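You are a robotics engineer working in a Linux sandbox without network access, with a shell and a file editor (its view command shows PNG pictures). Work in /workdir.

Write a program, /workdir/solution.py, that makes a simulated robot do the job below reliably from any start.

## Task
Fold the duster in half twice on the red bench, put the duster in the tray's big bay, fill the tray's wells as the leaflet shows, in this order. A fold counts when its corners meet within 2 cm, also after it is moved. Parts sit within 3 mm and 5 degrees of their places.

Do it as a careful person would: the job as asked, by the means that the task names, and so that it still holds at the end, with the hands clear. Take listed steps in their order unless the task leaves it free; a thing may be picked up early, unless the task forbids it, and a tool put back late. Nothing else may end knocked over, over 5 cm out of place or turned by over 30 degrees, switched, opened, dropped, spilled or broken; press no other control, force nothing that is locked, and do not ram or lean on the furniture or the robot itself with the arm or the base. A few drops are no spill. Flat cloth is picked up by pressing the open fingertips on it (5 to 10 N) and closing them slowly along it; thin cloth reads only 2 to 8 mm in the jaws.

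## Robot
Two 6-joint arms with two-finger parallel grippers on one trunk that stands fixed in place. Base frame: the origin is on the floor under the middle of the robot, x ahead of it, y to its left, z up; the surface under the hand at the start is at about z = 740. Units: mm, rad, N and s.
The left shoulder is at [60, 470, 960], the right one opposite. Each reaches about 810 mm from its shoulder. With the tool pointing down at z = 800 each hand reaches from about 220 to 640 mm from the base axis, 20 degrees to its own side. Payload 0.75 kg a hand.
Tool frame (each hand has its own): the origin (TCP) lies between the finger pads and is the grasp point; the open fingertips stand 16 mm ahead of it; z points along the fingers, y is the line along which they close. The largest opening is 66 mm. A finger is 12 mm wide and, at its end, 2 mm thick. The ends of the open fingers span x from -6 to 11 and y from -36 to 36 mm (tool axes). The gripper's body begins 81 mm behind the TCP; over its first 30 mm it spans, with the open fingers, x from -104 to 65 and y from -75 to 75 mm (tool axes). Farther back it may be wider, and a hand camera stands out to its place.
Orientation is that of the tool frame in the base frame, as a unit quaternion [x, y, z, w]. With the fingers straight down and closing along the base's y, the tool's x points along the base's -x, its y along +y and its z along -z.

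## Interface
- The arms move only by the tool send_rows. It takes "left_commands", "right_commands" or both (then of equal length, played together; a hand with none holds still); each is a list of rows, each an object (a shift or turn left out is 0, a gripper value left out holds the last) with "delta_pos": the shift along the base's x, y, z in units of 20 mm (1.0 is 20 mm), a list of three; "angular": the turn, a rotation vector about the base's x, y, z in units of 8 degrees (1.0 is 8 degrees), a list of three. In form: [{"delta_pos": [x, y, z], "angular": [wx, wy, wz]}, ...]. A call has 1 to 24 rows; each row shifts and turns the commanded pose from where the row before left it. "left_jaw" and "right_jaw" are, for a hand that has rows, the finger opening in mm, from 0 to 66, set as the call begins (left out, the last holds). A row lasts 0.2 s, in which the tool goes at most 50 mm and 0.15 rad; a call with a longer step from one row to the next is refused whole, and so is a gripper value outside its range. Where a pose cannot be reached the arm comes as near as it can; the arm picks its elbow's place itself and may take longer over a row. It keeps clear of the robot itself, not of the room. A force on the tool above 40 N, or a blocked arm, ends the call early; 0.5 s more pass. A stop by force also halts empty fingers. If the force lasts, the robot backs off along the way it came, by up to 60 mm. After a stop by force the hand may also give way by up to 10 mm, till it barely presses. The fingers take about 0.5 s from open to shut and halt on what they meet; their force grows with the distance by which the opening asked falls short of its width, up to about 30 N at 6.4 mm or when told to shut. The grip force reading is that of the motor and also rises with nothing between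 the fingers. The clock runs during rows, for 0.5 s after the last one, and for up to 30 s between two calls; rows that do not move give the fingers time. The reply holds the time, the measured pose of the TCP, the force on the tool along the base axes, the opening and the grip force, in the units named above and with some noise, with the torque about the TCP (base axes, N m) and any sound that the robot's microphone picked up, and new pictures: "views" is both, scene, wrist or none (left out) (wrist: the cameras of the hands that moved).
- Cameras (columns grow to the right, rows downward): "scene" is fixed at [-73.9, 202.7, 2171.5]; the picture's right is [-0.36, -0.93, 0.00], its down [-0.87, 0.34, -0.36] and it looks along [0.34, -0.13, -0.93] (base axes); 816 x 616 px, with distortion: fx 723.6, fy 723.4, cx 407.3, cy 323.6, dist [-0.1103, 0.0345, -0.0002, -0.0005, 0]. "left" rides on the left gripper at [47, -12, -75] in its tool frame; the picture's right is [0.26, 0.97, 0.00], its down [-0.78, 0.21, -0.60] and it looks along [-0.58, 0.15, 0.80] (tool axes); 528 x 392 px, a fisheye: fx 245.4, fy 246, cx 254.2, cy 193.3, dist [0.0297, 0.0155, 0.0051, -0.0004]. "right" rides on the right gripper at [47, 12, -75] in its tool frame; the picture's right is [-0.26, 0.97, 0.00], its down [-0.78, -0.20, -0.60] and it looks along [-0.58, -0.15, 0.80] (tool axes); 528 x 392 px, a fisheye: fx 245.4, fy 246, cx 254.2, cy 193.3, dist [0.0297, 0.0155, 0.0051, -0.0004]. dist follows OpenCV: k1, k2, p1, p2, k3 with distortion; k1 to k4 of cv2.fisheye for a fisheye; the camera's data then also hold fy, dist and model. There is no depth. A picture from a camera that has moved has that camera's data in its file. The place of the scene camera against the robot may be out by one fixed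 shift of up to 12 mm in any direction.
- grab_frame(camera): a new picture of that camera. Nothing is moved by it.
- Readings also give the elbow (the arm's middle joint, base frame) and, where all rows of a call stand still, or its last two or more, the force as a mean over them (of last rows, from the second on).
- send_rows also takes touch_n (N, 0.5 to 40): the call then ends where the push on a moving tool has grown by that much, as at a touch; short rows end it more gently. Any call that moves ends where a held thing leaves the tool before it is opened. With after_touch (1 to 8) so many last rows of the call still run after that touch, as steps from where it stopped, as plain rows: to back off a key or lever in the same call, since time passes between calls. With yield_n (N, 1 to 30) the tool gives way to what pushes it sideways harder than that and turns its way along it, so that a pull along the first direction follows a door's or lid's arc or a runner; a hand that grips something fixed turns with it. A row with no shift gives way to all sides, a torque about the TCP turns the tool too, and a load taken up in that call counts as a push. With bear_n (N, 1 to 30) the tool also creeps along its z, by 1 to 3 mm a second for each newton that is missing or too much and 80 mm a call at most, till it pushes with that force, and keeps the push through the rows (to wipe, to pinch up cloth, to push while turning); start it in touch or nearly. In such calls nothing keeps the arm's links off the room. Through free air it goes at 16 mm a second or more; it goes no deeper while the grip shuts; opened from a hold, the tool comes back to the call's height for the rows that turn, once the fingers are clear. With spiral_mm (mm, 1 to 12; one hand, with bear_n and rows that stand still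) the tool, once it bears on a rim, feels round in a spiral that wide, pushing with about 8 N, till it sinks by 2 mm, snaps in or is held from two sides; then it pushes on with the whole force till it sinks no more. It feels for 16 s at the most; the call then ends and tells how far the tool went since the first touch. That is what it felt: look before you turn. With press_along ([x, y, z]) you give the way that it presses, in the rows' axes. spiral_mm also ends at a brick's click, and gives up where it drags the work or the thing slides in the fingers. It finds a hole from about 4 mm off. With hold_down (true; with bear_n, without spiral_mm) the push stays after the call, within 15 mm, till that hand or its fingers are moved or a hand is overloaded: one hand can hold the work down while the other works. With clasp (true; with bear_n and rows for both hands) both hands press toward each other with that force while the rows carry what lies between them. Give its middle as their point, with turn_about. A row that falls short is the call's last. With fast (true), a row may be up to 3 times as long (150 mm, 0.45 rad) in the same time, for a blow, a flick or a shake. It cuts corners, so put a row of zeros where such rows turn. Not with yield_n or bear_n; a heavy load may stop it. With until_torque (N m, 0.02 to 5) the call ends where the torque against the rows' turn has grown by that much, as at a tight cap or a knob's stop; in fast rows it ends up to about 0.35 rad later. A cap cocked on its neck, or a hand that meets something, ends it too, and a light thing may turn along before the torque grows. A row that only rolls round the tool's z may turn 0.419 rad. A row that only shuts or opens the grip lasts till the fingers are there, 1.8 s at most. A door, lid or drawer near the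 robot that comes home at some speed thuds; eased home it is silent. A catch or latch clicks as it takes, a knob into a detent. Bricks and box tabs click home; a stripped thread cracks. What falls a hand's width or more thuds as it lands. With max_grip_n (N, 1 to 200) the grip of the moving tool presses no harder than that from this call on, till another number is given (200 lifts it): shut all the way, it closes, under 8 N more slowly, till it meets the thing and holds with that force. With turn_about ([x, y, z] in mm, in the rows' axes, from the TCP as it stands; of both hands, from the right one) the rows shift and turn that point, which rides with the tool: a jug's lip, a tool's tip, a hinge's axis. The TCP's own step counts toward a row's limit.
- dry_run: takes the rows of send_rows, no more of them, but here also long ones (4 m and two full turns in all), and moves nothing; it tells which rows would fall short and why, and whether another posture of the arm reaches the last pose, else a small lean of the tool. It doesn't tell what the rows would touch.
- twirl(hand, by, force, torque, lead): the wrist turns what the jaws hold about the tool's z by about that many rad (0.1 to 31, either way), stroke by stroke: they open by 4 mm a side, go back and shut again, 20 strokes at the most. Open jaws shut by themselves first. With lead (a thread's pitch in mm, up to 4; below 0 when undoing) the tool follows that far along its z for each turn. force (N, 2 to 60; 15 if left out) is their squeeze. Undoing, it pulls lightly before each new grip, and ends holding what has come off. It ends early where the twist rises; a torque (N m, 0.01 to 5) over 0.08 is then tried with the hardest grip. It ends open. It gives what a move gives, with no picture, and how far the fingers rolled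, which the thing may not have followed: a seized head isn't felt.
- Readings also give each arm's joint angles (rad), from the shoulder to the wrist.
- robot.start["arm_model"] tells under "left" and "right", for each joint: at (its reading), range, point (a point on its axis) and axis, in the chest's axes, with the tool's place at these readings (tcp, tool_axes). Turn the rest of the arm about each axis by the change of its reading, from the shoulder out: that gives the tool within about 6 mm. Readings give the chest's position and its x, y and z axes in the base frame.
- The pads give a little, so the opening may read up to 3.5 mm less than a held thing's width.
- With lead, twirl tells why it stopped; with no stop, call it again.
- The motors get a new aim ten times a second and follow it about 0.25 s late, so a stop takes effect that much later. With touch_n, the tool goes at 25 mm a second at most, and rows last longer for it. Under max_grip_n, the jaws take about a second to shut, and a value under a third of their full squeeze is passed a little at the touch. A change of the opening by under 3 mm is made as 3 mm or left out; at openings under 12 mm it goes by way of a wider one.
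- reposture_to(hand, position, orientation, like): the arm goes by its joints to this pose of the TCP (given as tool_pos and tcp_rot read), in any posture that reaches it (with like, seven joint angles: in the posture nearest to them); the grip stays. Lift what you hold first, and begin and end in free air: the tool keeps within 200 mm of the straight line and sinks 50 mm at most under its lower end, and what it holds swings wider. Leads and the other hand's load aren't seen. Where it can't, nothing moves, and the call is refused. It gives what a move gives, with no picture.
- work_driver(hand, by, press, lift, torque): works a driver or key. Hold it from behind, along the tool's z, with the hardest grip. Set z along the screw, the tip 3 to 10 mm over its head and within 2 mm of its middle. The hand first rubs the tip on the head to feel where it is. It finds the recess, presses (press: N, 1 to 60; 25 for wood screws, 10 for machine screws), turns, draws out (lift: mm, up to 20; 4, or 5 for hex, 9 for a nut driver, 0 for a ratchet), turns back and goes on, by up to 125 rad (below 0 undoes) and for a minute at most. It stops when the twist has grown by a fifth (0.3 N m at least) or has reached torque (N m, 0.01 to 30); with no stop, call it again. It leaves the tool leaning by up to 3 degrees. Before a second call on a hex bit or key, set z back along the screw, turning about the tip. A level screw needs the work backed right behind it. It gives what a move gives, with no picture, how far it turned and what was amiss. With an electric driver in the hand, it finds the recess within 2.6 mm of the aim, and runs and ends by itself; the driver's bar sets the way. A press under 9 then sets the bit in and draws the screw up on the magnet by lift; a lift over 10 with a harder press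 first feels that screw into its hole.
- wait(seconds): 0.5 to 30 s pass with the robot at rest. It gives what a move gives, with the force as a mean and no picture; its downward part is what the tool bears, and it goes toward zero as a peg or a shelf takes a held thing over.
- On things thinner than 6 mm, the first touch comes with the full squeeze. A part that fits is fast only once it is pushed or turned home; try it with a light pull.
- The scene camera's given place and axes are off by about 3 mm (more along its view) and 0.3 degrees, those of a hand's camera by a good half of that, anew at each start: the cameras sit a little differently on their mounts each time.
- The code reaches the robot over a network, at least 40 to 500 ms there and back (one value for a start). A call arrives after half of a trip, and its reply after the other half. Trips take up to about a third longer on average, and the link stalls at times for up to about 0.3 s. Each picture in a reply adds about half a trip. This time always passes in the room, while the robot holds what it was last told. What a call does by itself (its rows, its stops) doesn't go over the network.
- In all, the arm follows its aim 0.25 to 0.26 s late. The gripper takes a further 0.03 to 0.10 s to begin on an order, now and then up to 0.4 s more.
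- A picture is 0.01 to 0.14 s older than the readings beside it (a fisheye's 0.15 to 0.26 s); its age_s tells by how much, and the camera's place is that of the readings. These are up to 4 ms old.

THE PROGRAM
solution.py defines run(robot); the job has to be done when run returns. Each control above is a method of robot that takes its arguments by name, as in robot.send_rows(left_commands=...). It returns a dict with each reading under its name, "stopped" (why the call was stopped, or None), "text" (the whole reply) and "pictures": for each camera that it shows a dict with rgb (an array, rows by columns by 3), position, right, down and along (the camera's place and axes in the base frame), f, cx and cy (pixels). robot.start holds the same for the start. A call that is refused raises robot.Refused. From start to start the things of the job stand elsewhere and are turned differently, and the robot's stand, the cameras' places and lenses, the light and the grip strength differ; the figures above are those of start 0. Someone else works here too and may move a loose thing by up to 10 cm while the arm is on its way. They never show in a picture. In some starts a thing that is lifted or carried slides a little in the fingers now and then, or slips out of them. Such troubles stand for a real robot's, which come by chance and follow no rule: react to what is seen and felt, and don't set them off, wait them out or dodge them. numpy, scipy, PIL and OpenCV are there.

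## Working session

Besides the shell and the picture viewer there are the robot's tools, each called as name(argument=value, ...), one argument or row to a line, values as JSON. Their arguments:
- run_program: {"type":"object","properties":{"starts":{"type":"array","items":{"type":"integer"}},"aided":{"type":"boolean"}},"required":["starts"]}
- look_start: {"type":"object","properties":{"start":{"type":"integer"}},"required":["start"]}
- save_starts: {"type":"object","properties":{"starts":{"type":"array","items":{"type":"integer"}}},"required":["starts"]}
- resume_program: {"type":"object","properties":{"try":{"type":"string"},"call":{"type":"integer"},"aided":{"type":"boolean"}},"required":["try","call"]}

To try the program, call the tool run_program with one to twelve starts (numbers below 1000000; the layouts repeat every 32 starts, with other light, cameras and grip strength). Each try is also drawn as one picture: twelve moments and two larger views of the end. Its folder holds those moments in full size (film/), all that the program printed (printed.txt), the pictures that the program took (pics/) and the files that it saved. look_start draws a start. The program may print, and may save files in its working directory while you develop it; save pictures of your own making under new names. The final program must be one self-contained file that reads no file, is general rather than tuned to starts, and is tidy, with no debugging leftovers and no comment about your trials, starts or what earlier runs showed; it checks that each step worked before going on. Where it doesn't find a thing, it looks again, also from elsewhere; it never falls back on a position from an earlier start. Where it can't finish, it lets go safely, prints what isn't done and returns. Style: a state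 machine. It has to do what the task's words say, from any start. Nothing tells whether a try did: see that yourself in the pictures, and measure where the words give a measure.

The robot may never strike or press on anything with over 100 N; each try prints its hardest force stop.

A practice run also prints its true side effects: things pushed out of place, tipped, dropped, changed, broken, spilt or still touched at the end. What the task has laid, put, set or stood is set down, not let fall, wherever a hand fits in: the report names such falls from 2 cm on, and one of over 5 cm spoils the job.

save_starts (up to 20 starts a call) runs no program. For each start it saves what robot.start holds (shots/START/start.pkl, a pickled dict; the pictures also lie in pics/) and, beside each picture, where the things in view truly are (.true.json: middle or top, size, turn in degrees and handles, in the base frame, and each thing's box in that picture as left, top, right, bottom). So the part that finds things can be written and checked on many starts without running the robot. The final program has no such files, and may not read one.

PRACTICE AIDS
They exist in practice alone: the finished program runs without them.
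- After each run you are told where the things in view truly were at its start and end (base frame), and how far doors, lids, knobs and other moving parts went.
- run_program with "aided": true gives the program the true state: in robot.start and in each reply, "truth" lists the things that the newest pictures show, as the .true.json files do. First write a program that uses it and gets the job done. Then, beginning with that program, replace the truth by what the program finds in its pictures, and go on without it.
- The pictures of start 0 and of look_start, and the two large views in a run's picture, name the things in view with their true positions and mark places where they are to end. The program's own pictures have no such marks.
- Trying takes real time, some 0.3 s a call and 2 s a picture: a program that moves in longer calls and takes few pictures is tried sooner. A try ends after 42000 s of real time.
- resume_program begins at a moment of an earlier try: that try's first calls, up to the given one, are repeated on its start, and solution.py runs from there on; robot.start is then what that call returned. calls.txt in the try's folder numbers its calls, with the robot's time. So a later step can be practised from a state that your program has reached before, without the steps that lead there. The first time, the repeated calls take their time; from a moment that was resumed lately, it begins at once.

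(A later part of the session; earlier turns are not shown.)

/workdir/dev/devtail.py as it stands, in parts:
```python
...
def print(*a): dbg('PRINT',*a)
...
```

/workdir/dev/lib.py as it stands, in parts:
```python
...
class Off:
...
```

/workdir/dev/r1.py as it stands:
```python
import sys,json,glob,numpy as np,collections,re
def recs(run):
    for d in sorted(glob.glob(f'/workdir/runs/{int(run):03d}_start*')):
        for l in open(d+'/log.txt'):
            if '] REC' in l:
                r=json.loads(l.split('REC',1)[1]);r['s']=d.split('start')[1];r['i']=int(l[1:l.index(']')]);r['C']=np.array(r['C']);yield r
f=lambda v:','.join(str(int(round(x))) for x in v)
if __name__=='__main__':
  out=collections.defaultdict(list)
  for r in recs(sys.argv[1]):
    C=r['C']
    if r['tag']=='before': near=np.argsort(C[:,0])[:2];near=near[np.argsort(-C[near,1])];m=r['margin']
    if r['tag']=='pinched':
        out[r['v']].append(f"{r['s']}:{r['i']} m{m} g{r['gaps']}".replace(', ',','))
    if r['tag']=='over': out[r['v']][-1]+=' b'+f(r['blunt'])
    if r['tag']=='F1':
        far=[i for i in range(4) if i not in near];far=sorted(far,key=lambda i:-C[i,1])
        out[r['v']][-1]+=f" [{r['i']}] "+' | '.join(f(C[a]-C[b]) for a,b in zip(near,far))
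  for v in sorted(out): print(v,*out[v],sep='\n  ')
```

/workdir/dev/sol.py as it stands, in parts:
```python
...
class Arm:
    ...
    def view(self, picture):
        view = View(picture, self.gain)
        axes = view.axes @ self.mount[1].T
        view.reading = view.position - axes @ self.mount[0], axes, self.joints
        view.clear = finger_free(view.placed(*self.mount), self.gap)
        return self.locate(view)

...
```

```bash
cd /workdir/dev; cat src/40_cloth.py; cat exp34.py; cat devtail.py
```

```text
# ---------------------------------------------------------------- seeing the duster

DUSTER = 314.0
CLOTH_Z = BENCH_Z + 2
CLOTH_GRID = Grid((170, 860), (-560, 400), 1.5)


def largest_patch(mask):
    count, labels, stats, _ = cv2.connectedComponentsWithStats(mask.astype(np.uint8))
    return labels == 1 + np.argmax(stats[1:, cv2.CC_STAT_AREA]) if count > 1 else mask > 0


def cloth_pixels(view, site):
    """Where a picture shows the duster, and where the bare bench.

    Its sheen is as pale as the tray's wood, so pale pixels count only off the tray.
    """
    rgb = cv2.GaussianBlur(balanced(view), (0, 0), 0.8)
    red, yellow = hues(rgb)
    tint = (red > 0.02) & (red < 0.32) & (rgb[..., 0] > 32)
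    sure = cv2.morphologyEx(np.uint8(tint & (yellow > 0.58)), cv2.MORPH_OPEN, disc(1))
    pale = np.uint8(tint & (yellow > 0.26) & (rgb[..., 0] > 90))
    blot_out(pale, view, to_world(site.tray, box_corners(
        *((-side / 2 - 4, side / 2 + 4) for side in TRAY_SIZE), (BENCH_Z, TRAY_RIM_Z + 3))))
    cloth = (cv2.dilate(sure, disc(1)) > 0) & (yellow > 0.45) | (cv2.erode(pale, disc(1)) > 0)
    return np.uint8(cloth), np.uint8(is_bench(rgb) & ~cloth)


@dataclass
class Corner:
    point: np.ndarray
    angle: float
    sides: np.ndarray       # the two directions in which the outline leaves it
    index: int

    @property
    def inward(self):
        return unit(self.sides.sum(0))


class Outline:
    """The duster's outline on the bench, carved out of several views."""

    def __init__(self, views, site, z=CLOTH_Z):
        points = CLOTH_GRID.points(z)
        seen, cloth, bench = np.zeros((3,) + points.shape[:2])
        for view in views:
            layers = np.dstack([view.clear, *cloth_pixels(view, site)]) * view.clear[..., None]
            layers = view.sample(layers.astype(np.float32), points) > 0.5
            seen, cloth, bench = seen + layers[..., 0], cloth + layers[..., 1], bench + layers[..., 2]
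        self.bare = (bench > 0).astype(np.uint8)
        mask = ((2 * cloth >= np.maximum(seen, 1)) & (bench == 0)
                & (outside_by(to_local(site.tray, points), *WELL_BAY) > 0)).astype(np.uint8)
        self.mask = ndimage.binary_fill_holes(
            largest_patch(cv2.morphologyEx(mask, cv2.MORPH_CLOSE, disc(2)))).astype(np.uint8)
        self.area = self.mask.sum() * CLOTH_GRID.step ** 2
        if self.area < 1000:
            raise Trouble("the duster is not in view")
        cells = cv2.findContours(self.mask, cv2.RETR_EXTERNAL, cv2.CHAIN_APPROX_NONE)[0][0][:, 0]
        loop = ndimage.gaussian_filter1d(CLOTH_GRID.place(cells), 1.0, axis=0, mode="wrap")
        run = np.r_[0, np.cumsum(norm(np.diff(loop, axis=0)))]
        marks = np.arange(run[-1])
        self.points = np.c_[np.interp(marks, run, loop[:, 0]), np.interp(marks, run, loop[:, 1]),
                            np.full(len(marks), z)]
        self.middle = points[self.mask > 0].mean(0)

    def covers(self, points):
        return sample(self.mask, CLOTH_GRID.cell(np.atleast_2d(points)), cv2.INTER_NEAREST) > 0

    def stretch(self, start, end):
        return self.points[np.arange(start, end) % len(self.points)]

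    def corners(self, widest=135 * DEG):
        """The convex corners, with their sides fitted as straight lines."""
        ahead, behind = (unit(np.roll(self.points, k, 0) - self.points) for k in (-18, 18))
        angles = np.arccos(np.clip((ahead * behind).sum(1), -1, 1))
        angles[~self.covers(self.points + unit(ahead + behind) * 6)] = np.pi
        found = []
        for i in np.flatnonzero((angles == ndimage.minimum_filter1d(angles, 31, mode="wrap"))
                                & (angles < widest)):
            runs = self.stretch(i + 5, i + 32), self.stretch(i - 31, i - 4)[::-1]
            sides = unit([run[14:].mean(0) - run[:13].mean(0) for run in runs])
            angle = np.arccos(np.clip(sides[0] @ sides[1], -1, 1))
            found.append(Corner(self.points[i] - unit(sides.sum(0)) * 2.5, angle, sides, i))
        return found

    def is_free(self, corner):
        """Whether the bare bench shows round a corner, so that no shadow of the robot cuts it."""
        around = corner.point + 10 * np.array([-corner.inward, *-corner.sides])
        return self.shows_bench(around).sum() >= 2

    def corner_near(self, point, inward, within):
        """The free corner that faces this way and lies nearest to a point, or None."""
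        corners = [corner for corner in self.corners() if self.is_free(corner)
                   and corner.inward @ inward > 0.6 and norm((corner.point - point)[:2]) < within]
        return min(corners, key=lambda corner: norm(corner.point - point), default=None)

    def crossing(self, point, inward, within):
        """Where a line through a point enters the outline from the bare bench, or None."""
        line = point + np.arange(-within, within, 0.5)[:, None] * inward
        inside = sample(self.mask.astype(np.float32), CLOTH_GRID.cell(line)) > 0.5
        entries = line[1:][inside[1:] & ~inside[:-1]]
        return next((entry for entry in entries if self.shows_bench(entry - inward * 6)[0]), None)

    def shows_bench(self, points):
        return sample(self.bare, CLOTH_GRID.cell(np.atleast_2d(points)), cv2.INTER_NEAREST) > 0

    def box(self):
        """The short and the long side of the smallest rectangle round it."""
        return sorted(cv2.minAreaRect(np.float32(self.points[:, :2]))[1])

    def meeting(self, point, ways):
        """Where the two sides that leave a point these ways would meet if their corner were
        not turned over."""
        normals, levels = [], []
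        for way in ways:
            marks = point + np.arange(25, 80, 3)[:, None] * unit(way)
            run = self.points[norm(self.points - marks[:, None]).argmin(1), :2]
            dx, dy, x, y = cv2.fitLine(np.float32(run), cv2.DIST_HUBER, 0, 0.01, 0.01)[:, 0]
            normals.append((dy, -dx))
            levels.append(dy * x - dx * y)
        return at_height(np.linalg.lstsq(normals, levels, rcond=None)[0], point[2])

    def frame(self):
        """The meetings of its four sides: near left, near right, far right and far left."""
        box = np.c_[cv2.boxPoints(cv2.minAreaRect(np.float32(self.points[:, :2]))), [self.middle[2]] * 4]
        box = box[np.argsort([heading(corner - box.mean(0)) for corner in box])]
        box = np.roll(box, -np.argmin(unit(np.roll(box, -1, 0) - box)[:, 1]), 0)
        return np.array([self.meeting(box[i], box[[i - 1, i - 3]] - box[i]) for i in range(4)])


def is_spread(outline):
    """Whether it lies open, with a side toward the robot."""
    frame = outline.frame()
    sides = np.roll(frame, -1, 0) - frame
    return (outline.area > 0.62 * DUSTER ** 2 and abs(norm(sides[0]) - DUSTER + 5) < 15
            and abs(unit(sides[0])[0]) < 0.4 and abs(unit(sides[[1, 3]]) @ unit(sides[0])).max() < 0.25)


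def is_folded(outline, times):
    """Whether its outline is that of a duster folded in half so many times."""
    excess = outline.box() - DUSTER / np.array([2, times])
    return outline.area > 0.88 * DUSTER ** 2 / 2 ** times and -12 < excess.min() and excess.max() < 28


def see_duster(rig, site, target=None, z=CLOTH_Z):
    """Look at the duster with both hands, then from above with the arms out of the way."""
    target = np.array([site.front + 190, site.lane, z]) if target is None else target
    travel(rig, {arm: arm.gazing((min(target[0], 430), site.lane + arm.side * 210, 1080), target,
                                 below=14 * DEG) for arm in rig.arms},
           jaws=dict.fromkeys(rig.arms, OPEN))
    views = [rig.look(arm) for arm in rig.arms]
    travel(rig, {arm: arm.rest for arm in rig.arms})
    outline = Outline(views + [rig.overview()], site, z)
    dbg("see", outline.area / DUSTER ** 2, np.array(outline.box()), [(*k.point[:2].astype(int).tolist(), round(k.angle / DEG)) for k in outline.corners()])
    dbg("   frame", outline.frame()[:, :2].round().tolist())
    keep("outline", outline)
    return outline


class CloseLook:
    """A corner of the laid out duster, whose sides leave it about these ways, as the hand over it
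    sees it: its tip, and how much of a square corner is missing there."""

    def __init__(self, view, site, guess, ways):
        self.outline, inward = Outline([view], site), unit(ways.sum(0))
        points = self.outline.points[norm(self.outline.points - guess) < 65]
        if len(points) < 20:
            raise Trouble("the duster's corner is not where it should be")
        depth = points @ inward - (points @ inward).min()
        self.ways = ways
        self.point = points[depth < 2].mean(0) - inward * 2
        self.blunt = np.ptp(points[depth < 7] @ np.cross(inward, UP)) / 2 - 7
        dbg("   near corner", self.point, self.point - guess, self.blunt)

    def side(self):
        """The way that its first side runs, if enough of that shows."""
        marks = [self.outline.crossing(self.point + self.ways[0] * far, self.ways[1], 25) for far in range(15, 140, 10)]
        marks = np.array([mark for mark in marks if mark is not None])
        return unit(marks[-3:].mean(0) - marks[:3].mean(0)) if len(marks) > 6 else self.ways[0]


def see_near_corners(rig, site, outline):
    frame = outline.frame()
    guesses = {rig.left: (frame[0], unit(frame[[3, 1]] - frame[0])),
               rig.right: (frame[1], unit(frame[[2, 0]] - frame[1]))}
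    poses = {arm: arm.eased(point + ways.sum(0) * 18 + UP * 75, heading(ways.sum(0)), tip=TIP)
             for arm, (point, ways) in guesses.items()}
    if not all(poses.values()) or min(room(pose, OPEN, site.blocks()) for pose in poses.values()) < 5:
        raise Trouble("the hands can't get over the duster's corners")
    travel(rig, poses, jaws=dict.fromkeys(poses, OPEN))
    return {arm: CloseLook(rig.look(arm), site, *guess) for arm, guess in guesses.items()}


def are_sharp(corners, within=9.0):
    return max(corner.blunt for corner in corners.values()) < within


def edge_axes(corners):
    """The middle of the edge between two corners (left, right), and the directions along it to the
    left and across it."""
    left, right = (corner.point for corner in corners.values())
    return (left + right) / 2, unit(left - right), np.cross(unit(left - right), UP)

def peek(g,site,arm,o,tag,**k):
    F=o.frame();z=site.floor(o.middle)
    p=arm.eased(at_height(F[0],z)+UP*36,-45*DEG,tip=TIP,most=20*DEG)
    if p and room(p,OPEN,site.blocks())>5: 
        (g.move({arm:[p]},rest=3,jaws={arm:OPEN}) if norm(arm.p-p[0])<90 else travel(g,{arm:p},jaws={arm:OPEN}));g.look(arm);keep('peek',F,TC(),tag,0)
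        for a,yaw,t,b,h in ((1,-90,35,-35,22),(2,0,0,10,50)):
            q=arm.eased(at_height(F[0],z)+along(0)*15*(a==1)+along(-np.pi/2)*20*(a==2)+along(yaw*DEG)*b+UP*h,yaw*DEG,leaning(yaw*DEG,t*DEG),tip=TIP,most=15*DEG)
            if tag=='X' and q and room(q,OPEN,site.blocks())>5: g.move({arm:[q]},rest=3);g.look(arm);keep('peek',F,TC(),tag,a)
    rec(tag,F=F,box=np.array(o.box()),**k)
_un=lay_end
def lay_end(hold,over,way):
    global UV
    UV=int(RNG.choice(2))
    if UV: return _un(hold,over,way)
    for _ in range(2): hold.go(over(34,28),speed=60,rest=2)
    keep("rec", "down2", dict(tips=np.array([tip_of(a) for a in hold.rig.arms]), x=hold.rig.look(hold.rig.left) and 0))
    drop_hem(hold)
class Job3(Job):
    STATES={k:(100,v[1]) for k,v in Job.STATES.items()}
    def smooth(s):
        rec('F2',p=UV)
        return Job.smooth(s)
    def over(s): return s.rig.robot.tt>1000
    def stow(s):
        g=s.rig
        if s.site.floor(s.outline.middle)==BENCH_Z:
            peek(g,s.site,g.left,s.outline,'X')
            travel(g,{g.left:g.left.rest})
        if max(s.outline.box())>174 or RNG.random()<.4: return 'done' if s.over() else 'shake_out'
        return Job.stow(s)
    def check_bay(s):
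        r=Job.check_bay(s);s.stowed=False
        if s.site.floor(s.outline.middle)>BENCH_Z: peek(s.rig,s.site,s.rig.right,s.outline,'near',mid=to_local(s.site.tray,s.outline.middle));travel(s.rig,{s.rig.right:s.rig.right.rest})
        return 'done' if s.over() else 'shake_out'
    def read_duster(s): return 'done' if s.rig.robot.tt>1200 else Job.read_duster(s)
def run(robot):
    global RNG
    RNG=np.random.default_rng(int(abs(robot.start['left_tool_pos'][0])*1000+robot.start['right_tool_pos'][2]*10))
    Job3(robot).work()


# ---- development only
import pickle as _pk, traceback as _tb, time as _time, base64 as _b64, zlib as _zl
_LOG=[];_TXT=open('log.txt','w');_STATE=[]
def dbg(*a):
    with np.printoptions(precision=1,suppress=True,linewidth=200):
        _TXT.write('[%d] '%(len(_LOG)-1)+' '.join(('%.2f'%x if isinstance(x,(float,np.floating)) else str(x)) for x in a)+'\n');_TXT.flush()
_print=print
def print(*a): dbg('PRINT',*a)
def _pack(r):
    r=dict(r);r.pop('text',None)
    r['pictures']={k:{**p,'rgb':cv2.imencode('.png',np.ascontiguousarray(p['rgb']))[1]} for k,p in r.get('pictures',{}).items()}
    return r
class _Rec:
    n=0;tt=0
    def __init__(s,robot):
        _Rec.me=s;s._r=robot;s.start=robot.start
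        for c in ('left','right','scene'):
            if c not in s.start['pictures']: s.start['pictures'][c]=robot.grab_frame(camera=c)['pictures'][c];_Rec.n+=1
        s.Refused=robot.Refused;_LOG.append(('start',{},_pack(robot.start)));s.truth={};s._t(robot.start)
    def _t(s,r):
        t=r.get('truth') or []
        for x in (t['things'] if isinstance(t,dict) else t): s.truth[x['name']]=x
    def __getattr__(s,n):
        def f(**k):
            r=getattr(s._r,n)(**k);_LOG.append((n,k,_pack(r)));s._t(r);s.last=r;s.tt=r.get('t',s.tt);_Rec.n+=1
            for l in r['text'].split('\n'):
                if l and not l.startswith(('t:','left_','right_','chest','picture','truth','taken')) and 'joints allow' not in l and 'stops so far' not in l: dbg('   >>',l[:250])
            return r
        return f
def _wrap(main):
    def run(robot):
        try: main(_Rec(robot))
        except Exception: dbg(_tb.format_exc());_print(_tb.format_exc()[-100:])
        pics=[p for l in _LOG for p in l[2]['pictures'].values()]
        for k in range(0,len(pics),40):
            _pk.dump([p['rgb'] for p in pics[k:k+40]],open('pics%d.pkl'%(k//40),'wb'))
        for k,p in enumerate(pics): p['rgb']=k
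        _pk.dump((_LOG,_STATE),open('log.pkl','wb'))
    return run
def keep(*a):
    if a[0]=='rec': return rec(a[1],**a[2])
    if a[0] in('outline','truth'):
        d=_Rec.me.truth.get('duster');C=None
        if d:
            C=np.array(d['own_corners']);D=norm(C[:,None]-C)[np.triu_indices(4,1)]
            dbg('   TRUTH',a[1] if a[0]=='truth' else '',C.astype(int).tolist(),d.get('lies_open'),D[D<70].round(),{k:v for k,v in d.items() if k not in('name','centre','corners','top_z','own_corners','lies_open','box')} or '')
        if a[0]=='outline': a=('outline',a[1].points,[(k.point,k.angle) for k in a[1].corners()],C)
    if a[0]=='off' and a[1] in _Rec.me.truth:
        T=_Rec.me.truth;t=T['wooden kit tray'];dbg('   TOFF',np.array(T[a[1]]['centre'])-t['centre']-rot_z((t['yaw']+90)*DEG)@[*WELLS[a[1]][:2],-8+SHAPES[a[1]].height/2],a[2],t['yaw'],T[a[1]]['tilt'])
    if a[0]=='state': dbg('STATE',*a[1:],'call',_Rec.n,'t',round(getattr(_Rec.me,'tt',0)))
    if a[0]=='part' and a[1] in _Rec.me.truth: t=_Rec.me.truth[a[1]];dbg('   TRUTH',t['centre'],t.get('yaw'),t.get('tilt'))
    _STATE.append((len(_LOG)-1,_Rec.n)+a)
def restore(rig,c):
    rig.scene_error=np.array(c[2])
    for a,e in zip(rig.arms,c[3:]): a.error=np.array(e);a.resync()
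    return Site(np.array(c[0]),np.array(c[1]))
import json as _js
def TC(): return np.array(_Rec.me.truth['duster']['own_corners']) if 'duster' in _Rec.me.truth else np.zeros((4,3))
def rec(tag,**k): dbg('REC',_js.dumps(dict(tag=tag,C=TC().round(1).tolist(),**{a:(np.round(b,1).tolist() if isinstance(b,np.ndarray) else b) for a,b in k.items()})))
```

```bash
cd /workdir/dev; cat r16.py; python3 r16.py 057 | cut -c1-260
```

```text
import glob,re,sys
for d in sorted(glob.glob(f'/workdir/runs/{sys.argv[1]}_start*')):
    on=0;see='';out=[]
    for l in open(d+'/log.txt'):
        t=re.sub(r'\s+',' ',l[l.index(']')+1:]).strip() if l[0]=='[' else ''
        n=lambda s:','.join(str(round(float(x))) for x in re.findall(r'-?\d+\.?\d*',s)[:2])
        if t.startswith('see'):
            see=t.split()[1][1:]+' '+n(t[t.index('['):])
            if on: out[-1]+=' >'+see.split()[0];on=0
        if t.startswith('STATE shake'): on=1;out.append(l[1:l.index(']')]+' '+see)
        if not on: continue
        if t.startswith('first'): out[-1]+=' '+t.split()[2][0]+t.split()[-1]
        if t.startswith('pinched'): out[-1]+=' g'+t.split()[1][1:-1]
        if t.startswith('nearest'): out[-1]+=' c'+n(t)
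        if t.startswith('PRINT shake'): out[-1]+=' !'+('get' if 'get at' in t else 'hold' if 'hold' in t else t[-20:])
    print(d[-3:],' | '.join(out[1:]))
124 269 .27 168,172 r30 g0.5 !hold >.29 | 284 .29 174,194 r36 g1.7 c319,39 g1.2 c321,49 g1.9 >.43 | 336 .43 190,405 r40 g2.2 c314,-23 g2.2 c368,10 g1.9 >.85 | 474 .29 173,186 r30 g1.7 c315,-23 g1.9 c311,69 g1.0 !hold >.22 | 524 .22 129,286 r36 g2.9 c481,-53 !g
125 292 .26 159,164 r30 g2.0 c374,-68 g1.7 c314,38 g1.7 >.84 | 432 .26 162,163 r30 g1.7 c309,-14 g1.6 c430,84 g6.5 >.56 | 482 .56 267,271 l40 g2.2 c315,64 g0.6 !hold >.21 | 516 .21 148,209 r42 g2.9 c450,-4 !get >.20 | 541 .20 138,196 r40 g6.2 c435,-64 !get >.1
126 330 .26 168,174 r30 g1.6 c347,-1 g2.8 c339,29 g1.6 >.33 | 378 .33 222,309 r40 g3.2 c418,-22 g2.3 c480,-37 g2.5 >.20 | 426 .20 120,262 l42 g3.2 c484,38 !get >.18 | 451 .18 123,242 r40 g9.2 c345,-73 g1.5 c418,-47 g1.6 >.72 | 544 .52 234,289 r40 g1.8 c443,25 
127 269 .27 163,174 r30 g1.3 c314,74 g1.4 c327,88 g1.8 >.99
128 258 .27 164,171 r30 g0.8 !ter trails no corner >.30 | 283 .30 174,183 r36 g1.8 c397,-112 g1.6 c425,172 !get >.34 | 324 .34 146,279 l42 g0.0 !hold >.34 | 339 .34 150,289 r40 g2.4 c333,-50 g1.6 c333,30 g1.6 >.89 | 504 .27 168,169 r30 g1.9 c334,-83 g1.5 c470,
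129 212 .26 160,161 r30 g1.8 c322,-20 g1.6 c411,112 g2.2 >.75 | 414 .26 163,165 r30 g0.9 c315,81 g3.3 c393,166 !get >.16 | 477 .16 133,178 l36 g1.9 c318,50 g1.6 c314,53 g1.8 >.74 | 529 .74 268,325 l40 g1.6 c303,68 g2.1 c366,108 g1.8
130 267 .27 165,173 r30 g0.2 !hold >.31 | 282 .31 174,194 r36 g2.0 c342,-14 g1.5 c428,184 !get >.46 | 368 .46 194,392 l40 g2.2 c319,93 g1.3 c361,39 g2.0 >.81
131 288 .78 283,311 r40 g2.0 c311,68 g1.6 c327,47 g2.0 >.96 | 430 .26 161,166 r30 g2.0 c323,55 g1.4 c346,10 g1.6 >.88
132 191 .35 129,393 l36 g0.0 !hold >.35 | 206 .35 133,387 l42 g1.6 c390,10 g2.0 c363,97 g1.6 >.34 | 256 .34 248,267 r40 g2.2 c354,6 g1.6 c333,83 g1.6 >.74 | 455 .27 170,174 r30 g0.5 !hold >.30 | 470 .30 174,199 r36 g2.0 c336,6 g1.4 c376,44 g2.3 >.44 | 524 .44 
133 100 .31 164,291 r36 g1.7 c410,-43 g2.5 c365,-63 g1.8 >.56 | 281 .27 165,177 r30 g2.3 c420,-84 g2.1 c480,158 !get >.32 | 321 .32 142,316 l36 g2.3 c483,51 !get >.25 | 347 .25 129,267 r42 g2.2 c474,-10 g2.0 c368,7 g1.7 >.93
137 179 .18 118,190 r36 g8.9 c388,-67 g1.0 !hold >.26 | 216 .26 149,244 r42 g1.7 c544,16 !get >.24 | 241 .24 151,215 r40 g2.3 c395,-15 g2.0 c375,120 g1.7 >.76 | 353 .76 281,315 r40 g2.0 c400,29 g8.2 c444,148 !get >.49 | 398 .49 197,367 r40 g1.7 c402,14 g1.7 c3
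155 335 .26 169,175 r30 g1.9 c310,42 g1.9 c343,31 g1.9 >.91 | 503 .27 166,174 r30 g1.9 c324,-36 g1.9 c337,26 g1.9 >.33 | 554 .33 218,278 r40 g2.3 c362,12 g1.5 c560,-86 g1.9
```

```bash
cd /workdir/dev; cat src/43_pinch.py
```

```text
# ---------------------------------------------------------------- holding the duster

CORNER_GAP, EDGE_GAP = 44.0, 34.0       # openings that gather a corner and an edge
HEM_GAP, HEM_BITE = 30.0, 29.0          # the opening at a hem, and how much of it is over the cloth
SCOOP_GAP, SCOOP_BITE = 42.0, 32.0      # the same for two plies
STOW_BITE = 28.0
CORNER_DEPTH = 0.45     # how far inside a corner the fingertips meet, as a share of the opening
EMPTY_GAP = 0.6         # shut jaws read less with nothing between them
LOOSE_GAP = 5.5         # two plies that read more let the inner one slide out
PRESS_N = 8.5           # as read, with the joints' friction
HANDS_APART = 18.0


def tip_of(arm):
    return arm.p + arm.axes[:, 2] * TIP


def press(rig, poses):
    """Press fingertips on the bench in these poses (arm -> pose), keeping the jaws level."""
    def aim(arm, force):
        q = arm.as_read(*poses[arm])[2]
        p, axes = arm.offset(*poses[arm], q, -arm.give(q, HAND_LENGTH + TIP) * force)
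        return p, turn(along(yaw_of(axes)) * rolls[arm]) @ axes

    forces, rolls = dict.fromkeys(poses, 7.0), dict.fromkeys(poses, 0.0)
    for _ in range(5):
        rig.move({arm: [aim(arm, force)] for arm, force in forces.items()}, speed=50, free=False, rest=2)
        dbg("   press", [(a.name[0], round(a.force[2]), round(a.axes[2, 1] / DEG, 1), round(tip_of(a)[2], 1)) for a in forces])
        askew = {arm: arm.axes[2, 1] - poses[arm][1][2, 1] for arm in forces}
        forces = {arm: force + 3 * (arm.force[2] < PRESS_N) for arm, force in forces.items()
                  if arm.force[2] < PRESS_N or abs(askew[arm]) > 0.45 * DEG}
        for arm in forces:
            rolls[arm] -= 0.8 * askew[arm]
        if not forces:
            return


def pinch_poses(arm, site, point, ridge, gap, price=lambda yaw, pitch: 0.0):
    """(cost, pose) of the poses whose open fingertips both touch the bench at a point, the best
    first: upright, and shutting across the heading ridge."""
    found, point = [], at_height(point, BENCH_Z + 1)
    point[2] += site.floor(point) - BENCH_Z
    for yaw, pitch in itertools.product(ridge + np.arange(0, 360, 12) * DEG,
                                        np.arange(-28, 50, 7) * DEG):
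        cost = 2 * wrap(yaw - ridge, np.pi) ** 2 + 0.5 * abs(pitch) + price(yaw, pitch)
        pose = pitched(point, yaw, pitch, TIP)
        if cost < 6 and room(pose, gap, site.blocks()) > 5 and arm.reaches(*pose):
            found.append((cost + 8 * max(0, 0.12 - arm.slack(*pose)), pose))
    return sorted(found, key=lambda choice: choice[0])


def holds_cloth(arm):
    return EMPTY_GAP <= arm.gap < 12


def check_holding(arms):
    for arm in arms:
        if not holds_cloth(arm):
            raise Trouble(f"the {arm.name} hand does not hold the duster")


def hover(rig, site, poses):
    """Bring open hands over their poses; gives the duster's outline as each of them sees it."""
    above = {arm: aloft(arm, shifted(pose, UP * 12 - pose[1][:, 2] * 38), 0) for arm, pose in poses.items()}
    if len(poses) == 2 and norm(poses[rig.left][0] - poses[rig.right][0]) < 200:
        travel(rig, {rig.right: above[rig.right]})
    travel(rig, above, jaws=dict.fromkeys(poses, OPEN))
    outlines = {arm: Outline([rig.look(arm)], site, site.floor(p) + CLOTH_Z - BENCH_Z)
                for arm, (p, _) in poses.items()}
    for arm, (p, axes) in poses.items():
        if not outlines[arm].covers(p + axes[:, 2] * TIP + BALL * 14).any():
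            raise Trouble("the duster is not where it was")
    return outlines


def pinch(rig, poses, gap, rise=20.0):
    """Press the fingertips on the cloth, shut them along it and raise it a little."""
    rig.move({arm: [shifted(pose, UP * 18)] for arm, pose in poses.items()},
             jaws=dict.fromkeys(poses, gap))
    press(rig, poses)
    dbg("   pressed", [(a.name[0], round(yaw_of(a.axes) / DEG), round(norm(tilt_of(a.axes)) / DEG), a.p - p[0], a.force.round(), rig.look(a) and "") for a, p in poses.items()])
    rig.grip(dict.fromkeys(poses, 0), rows=6, max_grip_n=40)
    rig.move({arm: [shifted(pose, UP * rise)] for arm, pose in poses.items()}, speed=60)
    dbg("   pinched", [arm.gap for arm in poses], [tip_of(arm) for arm in poses])


def corner_poses(arm, site, corner, gap):
    """The pinch_poses at a corner, with a price on those whose camera faces off the duster."""
    return pinch_poses(arm, site, corner.point + corner.inward * gap * CORNER_DEPTH,
                       heading(corner.inward), gap,
                       lambda yaw, pitch: 1.5 * (along(yaw) @ corner.inward < 0.2))


def pinch_corner(rig, site, arm, corner, gap):
    """Pinch a corner, keeping off the other hand. Gives the hand's heading less that of the
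    corner's diagonal."""
    other = rig.other(arm)
    pose = next((pose for _, pose in corner_poses(arm, site, corner, gap)
                 if all(apart({arm: shifted(pose, UP * rise), other: other.aim}, OPEN) > HANDS_APART
                        for rise in (0, 50, 100))), None)
    if pose is None:
        raise Trouble(f"the {arm.name} hand can't get at the duster's corner")
    seen = hover(rig, site, {arm: pose})[arm].corner_near(corner.point, corner.inward, 30) or corner
    dbg("   close look", arm.name, seen.point - corner.point, round(seen.angle / DEG))
    pinch(rig, {arm: shifted(pose, at_height(seen.point - corner.point, 0))}, gap)
    check_holding([arm])
    return wrap(yaw_of(pose[1]) - heading(seen.inward))


@dataclass
class Edge:
    """A place on the duster's outline."""
    point: np.ndarray
    inward: np.ndarray

    def poses(self, arm, site, inset, gap, price):
        return pinch_poses(arm, site, self.point + self.inward * inset, heading(self.inward), gap, price)


def facing(direction, weight, best_pitch=0.0):
    """A price on the poses whose camera faces otherwise."""
    return lambda yaw, pitch: weight * abs(wrap(yaw - heading(direction))) + abs(pitch - best_pitch)


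def best_pair(choices, gap=OPEN):
    """The cost and the poses of the best two choices (arm -> pinch_poses) that leave each other room."""
    pairs = itertools.product(*(own[:30] for own in choices.values()))
    for pair in sorted(pairs, key=lambda pair: sum(cost ** 2 for cost, _ in pair)):
        poses = {arm: pose for arm, (_, pose) in zip(choices, pair)}
        if apart(poses, gap) > 10:
            return sum(cost for cost, _ in pair), poses
    return np.inf, None


def plan_edges(site, edges, inset, weight):
    """The best_pair for pinching two edges (arm -> Edge) that face each other."""
    return best_pair({arm: edge.poses(arm, site, inset, EDGE_GAP, facing(edge.inward, weight))
                      for arm, edge in edges.items()})


def find_edges(rig, site, edges, poses):
    """The poses, shifted as far as a close look shows their edges to be off."""
    if not poses:
        raise Trouble("the hands can't get at the duster's edges")
    found = {}
    for arm, outline in hover(rig, site, poses).items():
        seen = outline.crossing(edges[arm].point, edges[arm].inward, 25)
        if seen is None:
            raise Trouble("the duster's edge is not where it should be")
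        dbg("   edge", arm.name, seen - edges[arm].point)
        found[arm] = shifted(poses[arm], seen - edges[arm].point)
    return found


def release(rig, arms):
    rig.grip(dict.fromkeys(arms, 22), rows=4)
    rig.move({arm: [aloft(arm, shifted(arm.aim, UP * 25 - arm.aim[1][:, 2] * 35), 0)] for arm in arms},
             speed=80, rest=2)


def scoop(rig, poses, inward):
    """Take all plies at an edge: one finger pins them while the other pushes them up against it."""
    poses = {arm: (p + UP, turn(leaning(heading(inward), 2.5 * DEG)) @ axes) for arm, (p, axes) in poses.items()}
    rig.move({arm: [shifted(pose, UP * 18)] for arm, pose in poses.items()}, jaws=dict.fromkeys(poses, SCOOP_GAP))
    press(rig, poses)
    dbg("   scoop", [(a.name[0], round(yaw_of(a.axes) / DEG), round(norm(tilt_of(a.axes)) / DEG), a.p - p[0], a.force.round(), rig.look(a) and "") for a, p in poses.items()])
    for gap, lead in zip(np.linspace(SCOOP_GAP, 0, 4)[1:], (4, 0, 0)):
        rig.move({arm: [shifted(arm.aim, inward * (SCOOP_GAP / 6 + lead))] for arm in poses},
                 jaws=dict.fromkeys(poses, gap), free=False, max_grip_n=40)
    rig.grip(dict.fromkeys(poses, 0), rows=4)
    for _ in range(8):
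        loose = [arm for arm in poses if arm.gap > LOOSE_GAP]
        dbg("   squeeze", [arm.gap for arm in poses])
        if not loose:
            break
        rig.grip(dict.fromkeys(loose, 14))
        rig.grip(dict.fromkeys(loose, 0), rows=4, max_grip_n=200)
    rig.move({arm: [shifted(pose, inward * SCOOP_GAP / 2 + UP * 20)] for arm, pose in poses.items()}, speed=60)
    dbg("   scooped", [arm.gap for arm in poses], [tip_of(arm) for arm in poses])


class Hold:
    """Both hands holding the duster along a line.

    The span is that line's length, and the yaws are the hands' headings when it runs along y.
    """

    def __init__(self, rig, site, span=None, yaws=None):
        self.rig, self.site = rig, site
        self.span = span or norm(self.line()) + 3
        self.yaws = yaws or {arm: yaw_of(arm.axes) - self.swing() for arm in rig.arms}
        self.last = {arm: arm.aim for arm in rig.arms}

    def line(self):
        return tip_of(self.rig.left) - tip_of(self.rig.right)

    def middle(self):
        return tip_of(self.rig.right) + self.line() / 2

    def swing(self):
        return wrap(heading(self.line()) - np.pi / 2)

    def at(self, x, y, height, swing=0.0, slack=0.0):
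        """The next poses, with the line's middle this high over the bench."""
        half = along(swing + np.pi / 2) * (self.span - slack) / 2
        self.last = pair_poses({arm: np.array([x, y, BENCH_Z + height]) + half * arm.side for arm in self.yaws},
                               {arm: yaw + swing for arm, yaw in self.yaws.items()},
                               self.last, self.site.blocks() if height < 80 else self.site.fixtures())
        return self.last

    def go(self, *steps, speed=100.0, rest=1):
        done = self.rig.move({arm: [step[arm] for step in steps] for arm in self.rig.arms},
                             speed, rest=rest)
        dbg("   go", [(a.gap, tip_of(a).round(), round(yaw_of(a.axes)/DEG), round(norm(tilt_of(a.axes))/DEG)) for a in self.rig.arms])
        check_holding(self.rig.arms)
        if not done:
            raise Trouble(f"the duster could not be moved: {self.rig.halt}")

    def lift(self, length, x, y):
        """Raise the line till this length hangs from it, turning it to run along y."""
        start, swing = self.middle() - UP * BENCH_Z, self.swing()
        end = np.array([x, y, length + 30])
        slack = max(self.span - norm(self.line()), 0)
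        stages = [(0.35, 0.35, 0), (0.8, 0.75, 0)] + [
            (1, 1, turned) for turned in np.linspace(0, 1, 2 + int(abs(swing) / 0.35))[1:]]
        self.go(*(self.at(*(start + (end - start) * [share, share, rise]), swing * (1 - turned),
                          slack * (1 - turned)) for share, rise, turned in stages), speed=120)

    def draw_on(self, length, y, *route):
        """Let this length hang in front of the bench, then draw it on over the edge, which
        smooths it, by a route of (x, height)."""
        before = self.site.front - 24
        self.go(self.at(before, y, length + 30), rest=3)
        self.go(*(self.at(x, y, height) for x, height in ((before, 75 + length / 2), *route)), speed=80)


def put_down_duster(rig, site, y):
    """Lay the duster on the bench at this y, however the hands have it."""
    holding = [arm for arm in rig.arms if holds_cloth(arm)]
    for arm in rig.arms:
        if arm not in holding and norm(arm.p - arm.rest[0]) > 30:
            rig.grip({arm: arm.gap + 14})
            rig.move({arm: [aloft(arm, shifted(arm.aim, -arm.aim[1][:, 2] * 20))]}, speed=90)
            travel(rig, {arm: arm.rest}, jaws={arm: OPEN})
    if not holding:
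        return
    if max(tip_of(arm)[2] for arm in holding) > BENCH_Z + 60:
        x, spread = max(site.front, 270), 110 * (len(holding) - 1)
        rig.move({arm: [arm.eased(np.array([x + ahead, y + arm.side * spread, BENCH_Z + height]),
                                  -arm.side * np.pi / 4, most=80 * DEG, tip=TIP) or arm.aim
                        for ahead, height in ((70, 380), (100, 200), (250, 25))] for arm in holding},
                 speed=110)
    rig.grip(dict.fromkeys(holding, 30), rows=4)
    travel(rig, {arm: arm.rest for arm in holding})
```

```bash
cd /workdir/dev; cat r13.py; cat v10.py; cat lib.py; python3 r13.py 057 | cut -c1-200; ls /workdir/runs | grep -E '^05[3-7]' | wc -l; du -sh /workdir/runs/057_start124; ls /workdir/runs/055_start10*/ | head -20
```

```text
from r1 import *
line='';G=lambda C,o:'|'.join(f(C[k]-C[o[0]]) for k in o[1:])+f'={round(np.linalg.norm(C[:,None]-C,axis=-1).max())}'
for r in recs(sys.argv[1]):
    C=r['C'];t=r['tag']
    if t=='before':
        near=np.argsort(C[:,0])[:2];near=near[np.argsort(-C[near,1])]
        far=sorted([i for i in range(4) if i not in near],key=lambda i:-C[i,1]);o=[far[0],near[0],near[1],far[1]]
    if t=='strip': print(line);line=f"{r['s']}:{r['i']} "+f(C[o[1]]-C[o[0]])+'|'+f(C[o[2]]-C[o[3]])
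    if t=='over' and 'gaps' in r: gg=' g'+f(np.array(r['gaps'])*10)
    if t=='F2': line+=gg
    if t=='F2': line+=' '+' '.join(f'{k}{v}' for k,v in r.items() if k not in('tag','C','s','i'))
    if t=='X': line+=f" X{r['i']} "+G(C,o)+' b'+f(r['box']);X=C
    if t=='Y': line+=f" Y h{r['h']} g{r['gap']} "+G(C,o[:1]+o[3:])
    if t=='Xs': line+=f" v{r['v']} g{r['g']}"
    if t=='near': line+=f" N{r['i']} "+G(C,o)
print(line)
# v10.py run tag a start[.k] : peeks
import sys
from lib import *
ims=[]
for st in sys.argv[4:]:
    st,_,k=st.partition('.');l=Log(sys.argv[1],st)
    S=[s for s in l.S if s[2]=='peek' and s[5]==sys.argv[2] and s[6]==int(sys.argv[3])]
    for s in ([S[int(k)]] if k else S):
        C=s[4];ims.append(label(fitto(l.pic(s[0])['rgb'][60:300,135:400],265,240),f'{st}:{s[0]} ={np.linalg.norm(C[:,None]-C,axis=-1).max():.0f} z{np.ptp(C[:,2]):.0f}'))
save('a.png',np.uint8(np.clip(grid(ims,6)*1.25,0,255)))
import pickle,json,numpy as np,cv2
def load(s):
    d=pickle.load(open(f'/workdir/shots/{s}/start.pkl','rb'))
    T={}
    for c in ['left','right','scene']:
        for t in json.load(open(f'/workdir/shots/{s}/pics/000_{c}.true.json'))['things']: T[t['name']]=t
    return d,T
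def loadpic(path):
    p=json.load(open(path[:-4]+'.json')); p['rgb']=cv2.imread(path)[:,:,::-1].copy(); return p
class Cam:
    def __init__(s,p):
        s.p=np.array(p['position'],float); R=np.array([p['right'],p['down'],p['along']],float).T
        u,_,v=np.linalg.svd(R); s.R=u@v
        s.f=np.array([p['f'],p.get('fy',p['f'])]); s.c=np.array([p['cx'],p['cy']]); s.d=np.array(p['dist'],float); s.fish=p['model']=='fisheye'; s.rgb=p['rgb']
        s.K=np.array([[s.f[0],0,s.c[0]],[0,s.f[1],s.c[1]],[0,0,1]])
    def proj(s,P):
        P=np.asarray(P,float); q=(P-s.p)@s.R
        if s.fish:
            r=np.hypot(q[...,0],q[...,1])+1e-9; t=np.arctan2(r,q[...,2]); t2=t*t
            td=t*(1+t2*(s.d[0]+t2*(s.d[1]+t2*(s.d[2]+t2*s.d[3]))))
            return q[...,:2]*(td/r)[...,None]*s.f+s.c
        x=q[...,0]/q[...,2]; y=q[...,1]/q[...,2]; r2=x*x+y*y; k1,k2,p1,p2,k3=s.d
        g=1+r2*(k1+r2*(k2+r2*k3))
        return np.stack([x*g+2*p1*x*y+p2*(r2+2*x*x),y*g+p1*(r2+2*y*y)+2*p2*x*y],-1)*s.f+s.c
    def rays(s,uv):
        uv=np.asarray(uv,float); sh=uv.shape[:-1]; a=uv.reshape(-1,1,2)
        n=(cv2.fisheye.undistortPoints(a,s.K,s.d) if s.fish else cv2.undistortPoints(a,s.K,s.d)).reshape(-1,2)
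        r=np.c_[n,np.ones(len(n))]; r/=np.linalg.norm(r,axis=1)[:,None]
        return (r@s.R.T).reshape(sh+(3,))
    def hit(s,uv,z):
        r=s.rays(uv); return s.p+r*((z-s.p[2])/r[...,2])[...,None]
    def plane(s,o,u,v,w,h,interp=cv2.INTER_CUBIC):
        P=np.asarray(o,float)+np.arange(w)[None,:,None]*np.asarray(u,float)+np.arange(h)[:,None,None]*np.asarray(v,float)
        m=s.proj(P).astype(np.float32)
        return cv2.remap(s.rgb,m[...,0],m[...,1],interp)
    def top(s,x0,x1,y0,y1,z,res=1.):
        return s.plane([x1,y1,z],[0,-res,0],[-res,0,0],int((y1-y0)/res),int((x1-x0)/res))
def save(n,rgb): cv2.imwrite('/workdir/tmp/'+n,np.ascontiguousarray(rgb[:,:,::-1]) if rgb.ndim==3 else rgb)
def grid(ims,n):
    ims=list(ims)
    while len(ims)%n: ims.append(np.zeros_like(ims[0]))
    return np.vstack([np.hstack(ims[i:i+n]) for i in range(0,len(ims),n)])
def label(im,t):
    im=np.ascontiguousarray(im); cv2.putText(im,str(t),(3,14),0,.5,(0,255,255),1); return im
import glob
np.set_printoptions(suppress=True,linewidth=180,precision=2)
def rundir(n,s=None):
    return sorted(glob.glob(f'/workdir/runs/{int(n):03d}_start{s if s is not None else "*"}')+glob.glob(f'/workdir/runs/{int(n):03d}_start{s}_*'))[0]
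class Log:
    def __init__(s,n,st=None):
        s.dir=rundir(n,st);s.ch={};s.L,s.S=pickle.load(open(s.dir+'/log.pkl','rb'))
    def reply(s,i):
        r=dict(s.L[i][2]);r['pictures']={k:{**p,'rgb':cv2.imdecode(s.raw(p['rgb']),1)} for k,p in r['pictures'].items()};return r
    def raw(s,k):
        if not isinstance(k,int): return k
        if k//40 not in s.ch: s.ch[k//40]=pickle.load(open(s.dir+'/pics%d.pkl'%(k//40),'rb'))
        return s.ch[k//40][k%40]
    def pic(s,i,cam=None):
        P=s.reply(i)['pictures'];return P[cam] if cam else next(iter(P.values()))
    def idx(s,cam,a=0,b=10**9): return [i for i,l in enumerate(s.L) if cam in l[2]['pictures'] and a<=i<=b]
def fitto(im,w,h): return cv2.resize(im,(w,h),interpolation=cv2.INTER_AREA if w<im.shape[1] else cv2.INTER_CUBIC)
class Off:
    "offline rig with the calibration of a run"
    def __init__(s,n,st,cal=None):
        import sol,types
        s.l=l=Log(n,st);c=[x for x in (Log(cal,st) if cal else l).S if x[2]=='calib'][-1][3:]
        s.rig=g=sol.Rig(types.SimpleNamespace(start=l.reply(0)))
        g.scene_error=np.array(c[2])
        for a,e in zip(g.arms,c[3:]): a.error=np.array(e)
        s.site=sol.Site(np.array(c[0]),np.array(c[1]))
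    def at(s,i):
        while 'left_tool_pos' not in s.l.L[i][2]: i-=1
        for a in s.rig.arms: a.read(s.l.L[i][2]);a.resync()
    def view(s,i):
        s.at(i);c,p=next(iter(s.l.reply(i)['pictures'].items()))
        return s.rig.scene_view(p) if c=='scene' else getattr(s.rig,c).view(p)

124:190 3,4,3|-1,6,-1 g22,19 p1 X243 2,6,0|0,7,13|3,5,12=15 b163,163 v1 g2.4 N268 2,7,1|5,4,16|4,1,16=17
124:426 -6,-3,-4|-11,-1,16 g22,19 p1
125:232 11,-1,1|-11,7,1 g28,24 p0 X291 5,-3,1|-1,0,13|-1,-12,18=22 b159,164
125:377 3,-3,7|-1,8,0 g25,43 p0 X431 -1,0,1|-1,1,13|-1,-2,12=13 b162,163
126:236 5,-6,11|3,18,1 g22,81 p1 X305 5,1,1|7,0,6|1,-2,13=13 b163,163 v1 g2.4 N329 4,3,0|8,3,7|2,-3,13=14
127:186 7,1,0|-9,6,-2 g29,23 p1 X244 6,1,0|4,2,8|13,-3,12=18 b160,163 v1 g4.2 N268 3,2,0|0,3,7|6,-4,11=13
127:403 7,-7,2|7,5,1
127:497 2,0,6|4,1,1 g20,29 p1 X548 2,2,4|13,5,12|18,-4,19=26 b164,169 v1 g4.3 N572 1,1,4|12,3,14|14,-6,19=24
128:178 0,1,3|-11,7,1 g29,25 p1 X233 1,2,0|5,3,7|14,-2,15=21 b162,163 v1 g1.6 N257 2,2,1|5,3,8|14,-3,16=21
128:424 -3,0,8|7,7,14 g25,34 p0 X479 -1,4,0|3,6,1|2,1,13=14 b162,165 v1 g3.9 N503 0,3,1|4,4,2|3,-2,15=15
129:150 8,2,5|-8,3,1 g31,21 p0 X211 4,2,0|3,8,7|4,3,11=12 b160,161
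129:359 4,-9,14|-11,-2,-2 g19,25 p1 X413 0,1,6|8,8,6|12,1,7=14 b163,165
130:189 4,7,4|-14,10,9 g24,24 p0 X241 2,7,0|-2,10,0|14,9,14=22 b161,162 v1 g3.3 N266 1,3,0|-2,6,1|12,3,15=20
130:458 7,9,0|-17,6,-4 g29,29 p0 X513 3,12,0|11,21,3|25,27,1=37 b167,168
131:374 2,-5,12|1,9,-1 g36,20 p0 X429 4,2,4|-5,-1,9|2,-2,10=11 b161,166
131:516 -1,-5,8|9,-7,0 g22,23 p0 X576 -4,-6,3|31,24,15|6,15,9=48 b163,172 v1 g2.2 N600 -2,-4,4|36,12,23|12,9,13=45
132:367 5,-6,0|-1,1,3 g22,20 p1 X428 1,4,-1|-3,22,6|4,19,9=23 b162,167 v1 g1.6 N454 2,4,-1|4,22,7|7,15,11=23
133:207 -3,-9,19|-25,16,4 g16,26 p0 X280 -3,11,1|13,18,3|36,17,4=40 b165,177
133:438 -6,9,1|-1,4,-2 g30,23 p1 X492 2,8,1|13,12,9|15,2,8=20 b162,163 v1 g2.3 N516 2,5,1|12,9,10|14,3,8=18
137:487 17,2,2|-6,1,11 g23,20 p0 X544 6,4,0|-1,27,0|14,23,15=31 b162,173
155:251 10,-3,-3|-3,2,3 g49,23 p0 X310 3,1,0|-1,5,5|-3,0,11=13 b161,162 v1 g4.6 N334 1,2,0|-1,3,4|-3,-5,10=13
155:423 3,-2,2|-5,4,8 g27,23 p0 X478 2,-1,1|1,5,5|6,3,14=16 b159,160 v1 g4.2 N502 2,0,1|3,4,7|9,3,16=19
60
144M	/workdir/runs/057_start124
/workdir/runs/055_start100/:
calls.txt
film
film.png
log.pkl
log.txt
pics
pics0.pkl
pics1.pkl
pics2.pkl
pics3.pkl
pics4.pkl
pics5.pkl
pics6.pkl
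printed.txt
solution.py

/workdir/runs/055_start101/:
calls.txt
film
```

```bash
cd /workdir/dev; cat > mkpeek.py <<'P'
import sys,pickle,glob,re,json
from lib import *
import sol
D=[]
for n in sys.argv[1:]:
  for d in sorted(glob.glob(f'/workdir/runs/{n}_start*')):
    st=d.split('start')[-1];o=Off(n,st);l=o.l
    for s in l.S:
        if s[2]=='outline': ol=s[3]
        if s[2]=='peek':
            v=o.view(s[0]);D.append(dict(run=n,st=st,i=s[0],F=s[3],C=s[4],tag=s[5],a=s[6],view=v,site=o.site,ol=ol))
pickle.dump(D,open('/workdir/tmp/peeks.pkl','wb'))
import collections
print(collections.Counter((d['run'],d['tag'],d['a']) for d in D))
P
./build.sh; python3 mkpeek.py 055 056 057; ls -la /workdir/tmp/peeks.pkl; sed -n 60,143p src/10_geom.py; python3 v10.py 057 X 0 124 125 126 127 128 129 130 131 132 133 137 155
```

```text
def yaw_of(axes):
    return heading(-(turn(-tilt_of(axes)) @ axes)[:, 0])


def to_world(place, points):
    """Points of a level frame at place = (x, y, yaw) in the base frame."""
    return np.asarray(points, float) @ rot_z(place[2]).T + at_height(place, 0)


def to_local(place, points):
    return (np.asarray(points, float) - at_height(place, 0)) @ rot_z(place[2])


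def segment_distance(points, a, b):
    share = np.clip((points - a) @ (b - a) / max((b - a) @ (b - a), 1e-9), 0, 1)
    return norm(points - a - np.multiply.outer(share, b - a))


class View:
    """A picture with its camera's place and lens, and the gain that undoes its colour cast."""

    def __init__(self, picture, gain=1.0):
        self.rgb, self.gain = np.ascontiguousarray(picture["rgb"]), gain
        self.position = np.array(picture["position"], float)
        u, _, v = np.linalg.svd(np.array([picture[k] for k in ("right", "down", "along")]).T)
        self.axes = u @ v
        self.focal = np.array([picture["f"], picture.get("fy", picture["f"])], float)
        self.centre = np.array([picture["cx"], picture["cy"]], float)
        self.dist = np.array(picture.get("dist", np.zeros(5)), float)
        self.fisheye = picture.get("model") == "fisheye"
        self.clear = np.ones(self.rgb.shape[:2], np.uint8)
        self.maps = {}
        self.reading = None
        self.tool = None

    def placed(self, position, axes):
        other = copy.copy(self)
        other.position, other.axes = position, axes
        return other

    def nudged(self, change):
        return self.placed(self.position + change[:3], turn(change[3:] * DEG) @ self.axes)

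    def project(self, points):
        q = (np.asarray(points, float) - self.position) @ self.axes
        if self.fisheye:
            r = np.hypot(q[..., 0], q[..., 1]) + 1e-9
            t = np.arctan2(r, q[..., 2])
            scale = t * np.polyval([*self.dist[::-1], 1], np.minimum(t * t, 3)) / r
            return q[..., :2] * scale[..., None] * self.focal + self.centre
        depth = np.maximum(q[..., 2], 1)
        x, y = q[..., 0] / depth, q[..., 1] / depth
        k1, k2, p1, p2, k3 = self.dist
        r2 = np.minimum(x * x + y * y, 1.5)
        gain = 1 + r2 * (k1 + r2 * (k2 + r2 * k3)) + np.clip(2 * (p1 * y + p2 * x), -.1, .1)
        return np.stack([x * gain + p2 * r2, y * gain + p1 * r2], -1) * self.focal + self.centre

    def rays(self, pixels):
        pixels = np.asarray(pixels, float)
        lens = np.array([[self.focal[0], 0, self.centre[0]],
                         [0, self.focal[1], self.centre[1]], [0, 0, 1]])
        undistort = cv2.fisheye.undistortPoints if self.fisheye else cv2.undistortPoints
        flat = undistort(pixels.reshape(-1, 1, 2).copy(), lens, self.dist).reshape(-1, 2)
        rays = unit(np.c_[flat, np.ones(len(flat))]) @ self.axes.T
        return rays.reshape(pixels.shape[:-1] + (3,))

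    def hit(self, pixels, z):
        rays = self.rays(pixels)
        reach = (z - self.position[2]) / np.minimum(rays[..., 2], -1e-3)
        return self.position + rays * reach[..., None]

    def sample(self, image, points, mode=cv2.INTER_LINEAR):
        return sample(image, self.project(points), mode)

    def sees(self, points):
        return self.sample(self.clear, points, cv2.INTER_NEAREST) > 0


def sample(image, pixels, mode=cv2.INTER_LINEAR):
    """Values of an image at an array of pixels; zero outside it."""
    grid = np.clip(pixels, -99, 9999).astype(np.float32)
    values = cv2.remap(image, grid.reshape(-1, grid.shape[-2], 2), None, mode)
    return values.reshape(grid.shape[:-1] + image.shape[2:])Traceback (most recent call last):
  File "/workdir/dev/mkpeek.py", line 7, in <module>
    st=d.split('start')[-1];o=Off(n,st);l=o.l
                              ~~~^^^^^^
  File "/workdir/dev/lib.py", line 66, in __init__
    s.l=l=Log(n,st);c=[x for x in (Log(cal,st) if cal else l).S if x[2]=='calib'][-1][3:]
                      ~~~~~~~~~~~~~~~~~~~~~~~~~~~~~~~~~~~~~~~~~~~~~~~~~~~~~~~~~~~^^^^
IndexError: list index out of range
ls: cannot access '/workdir/tmp/peeks.pkl': No such file or directory
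```

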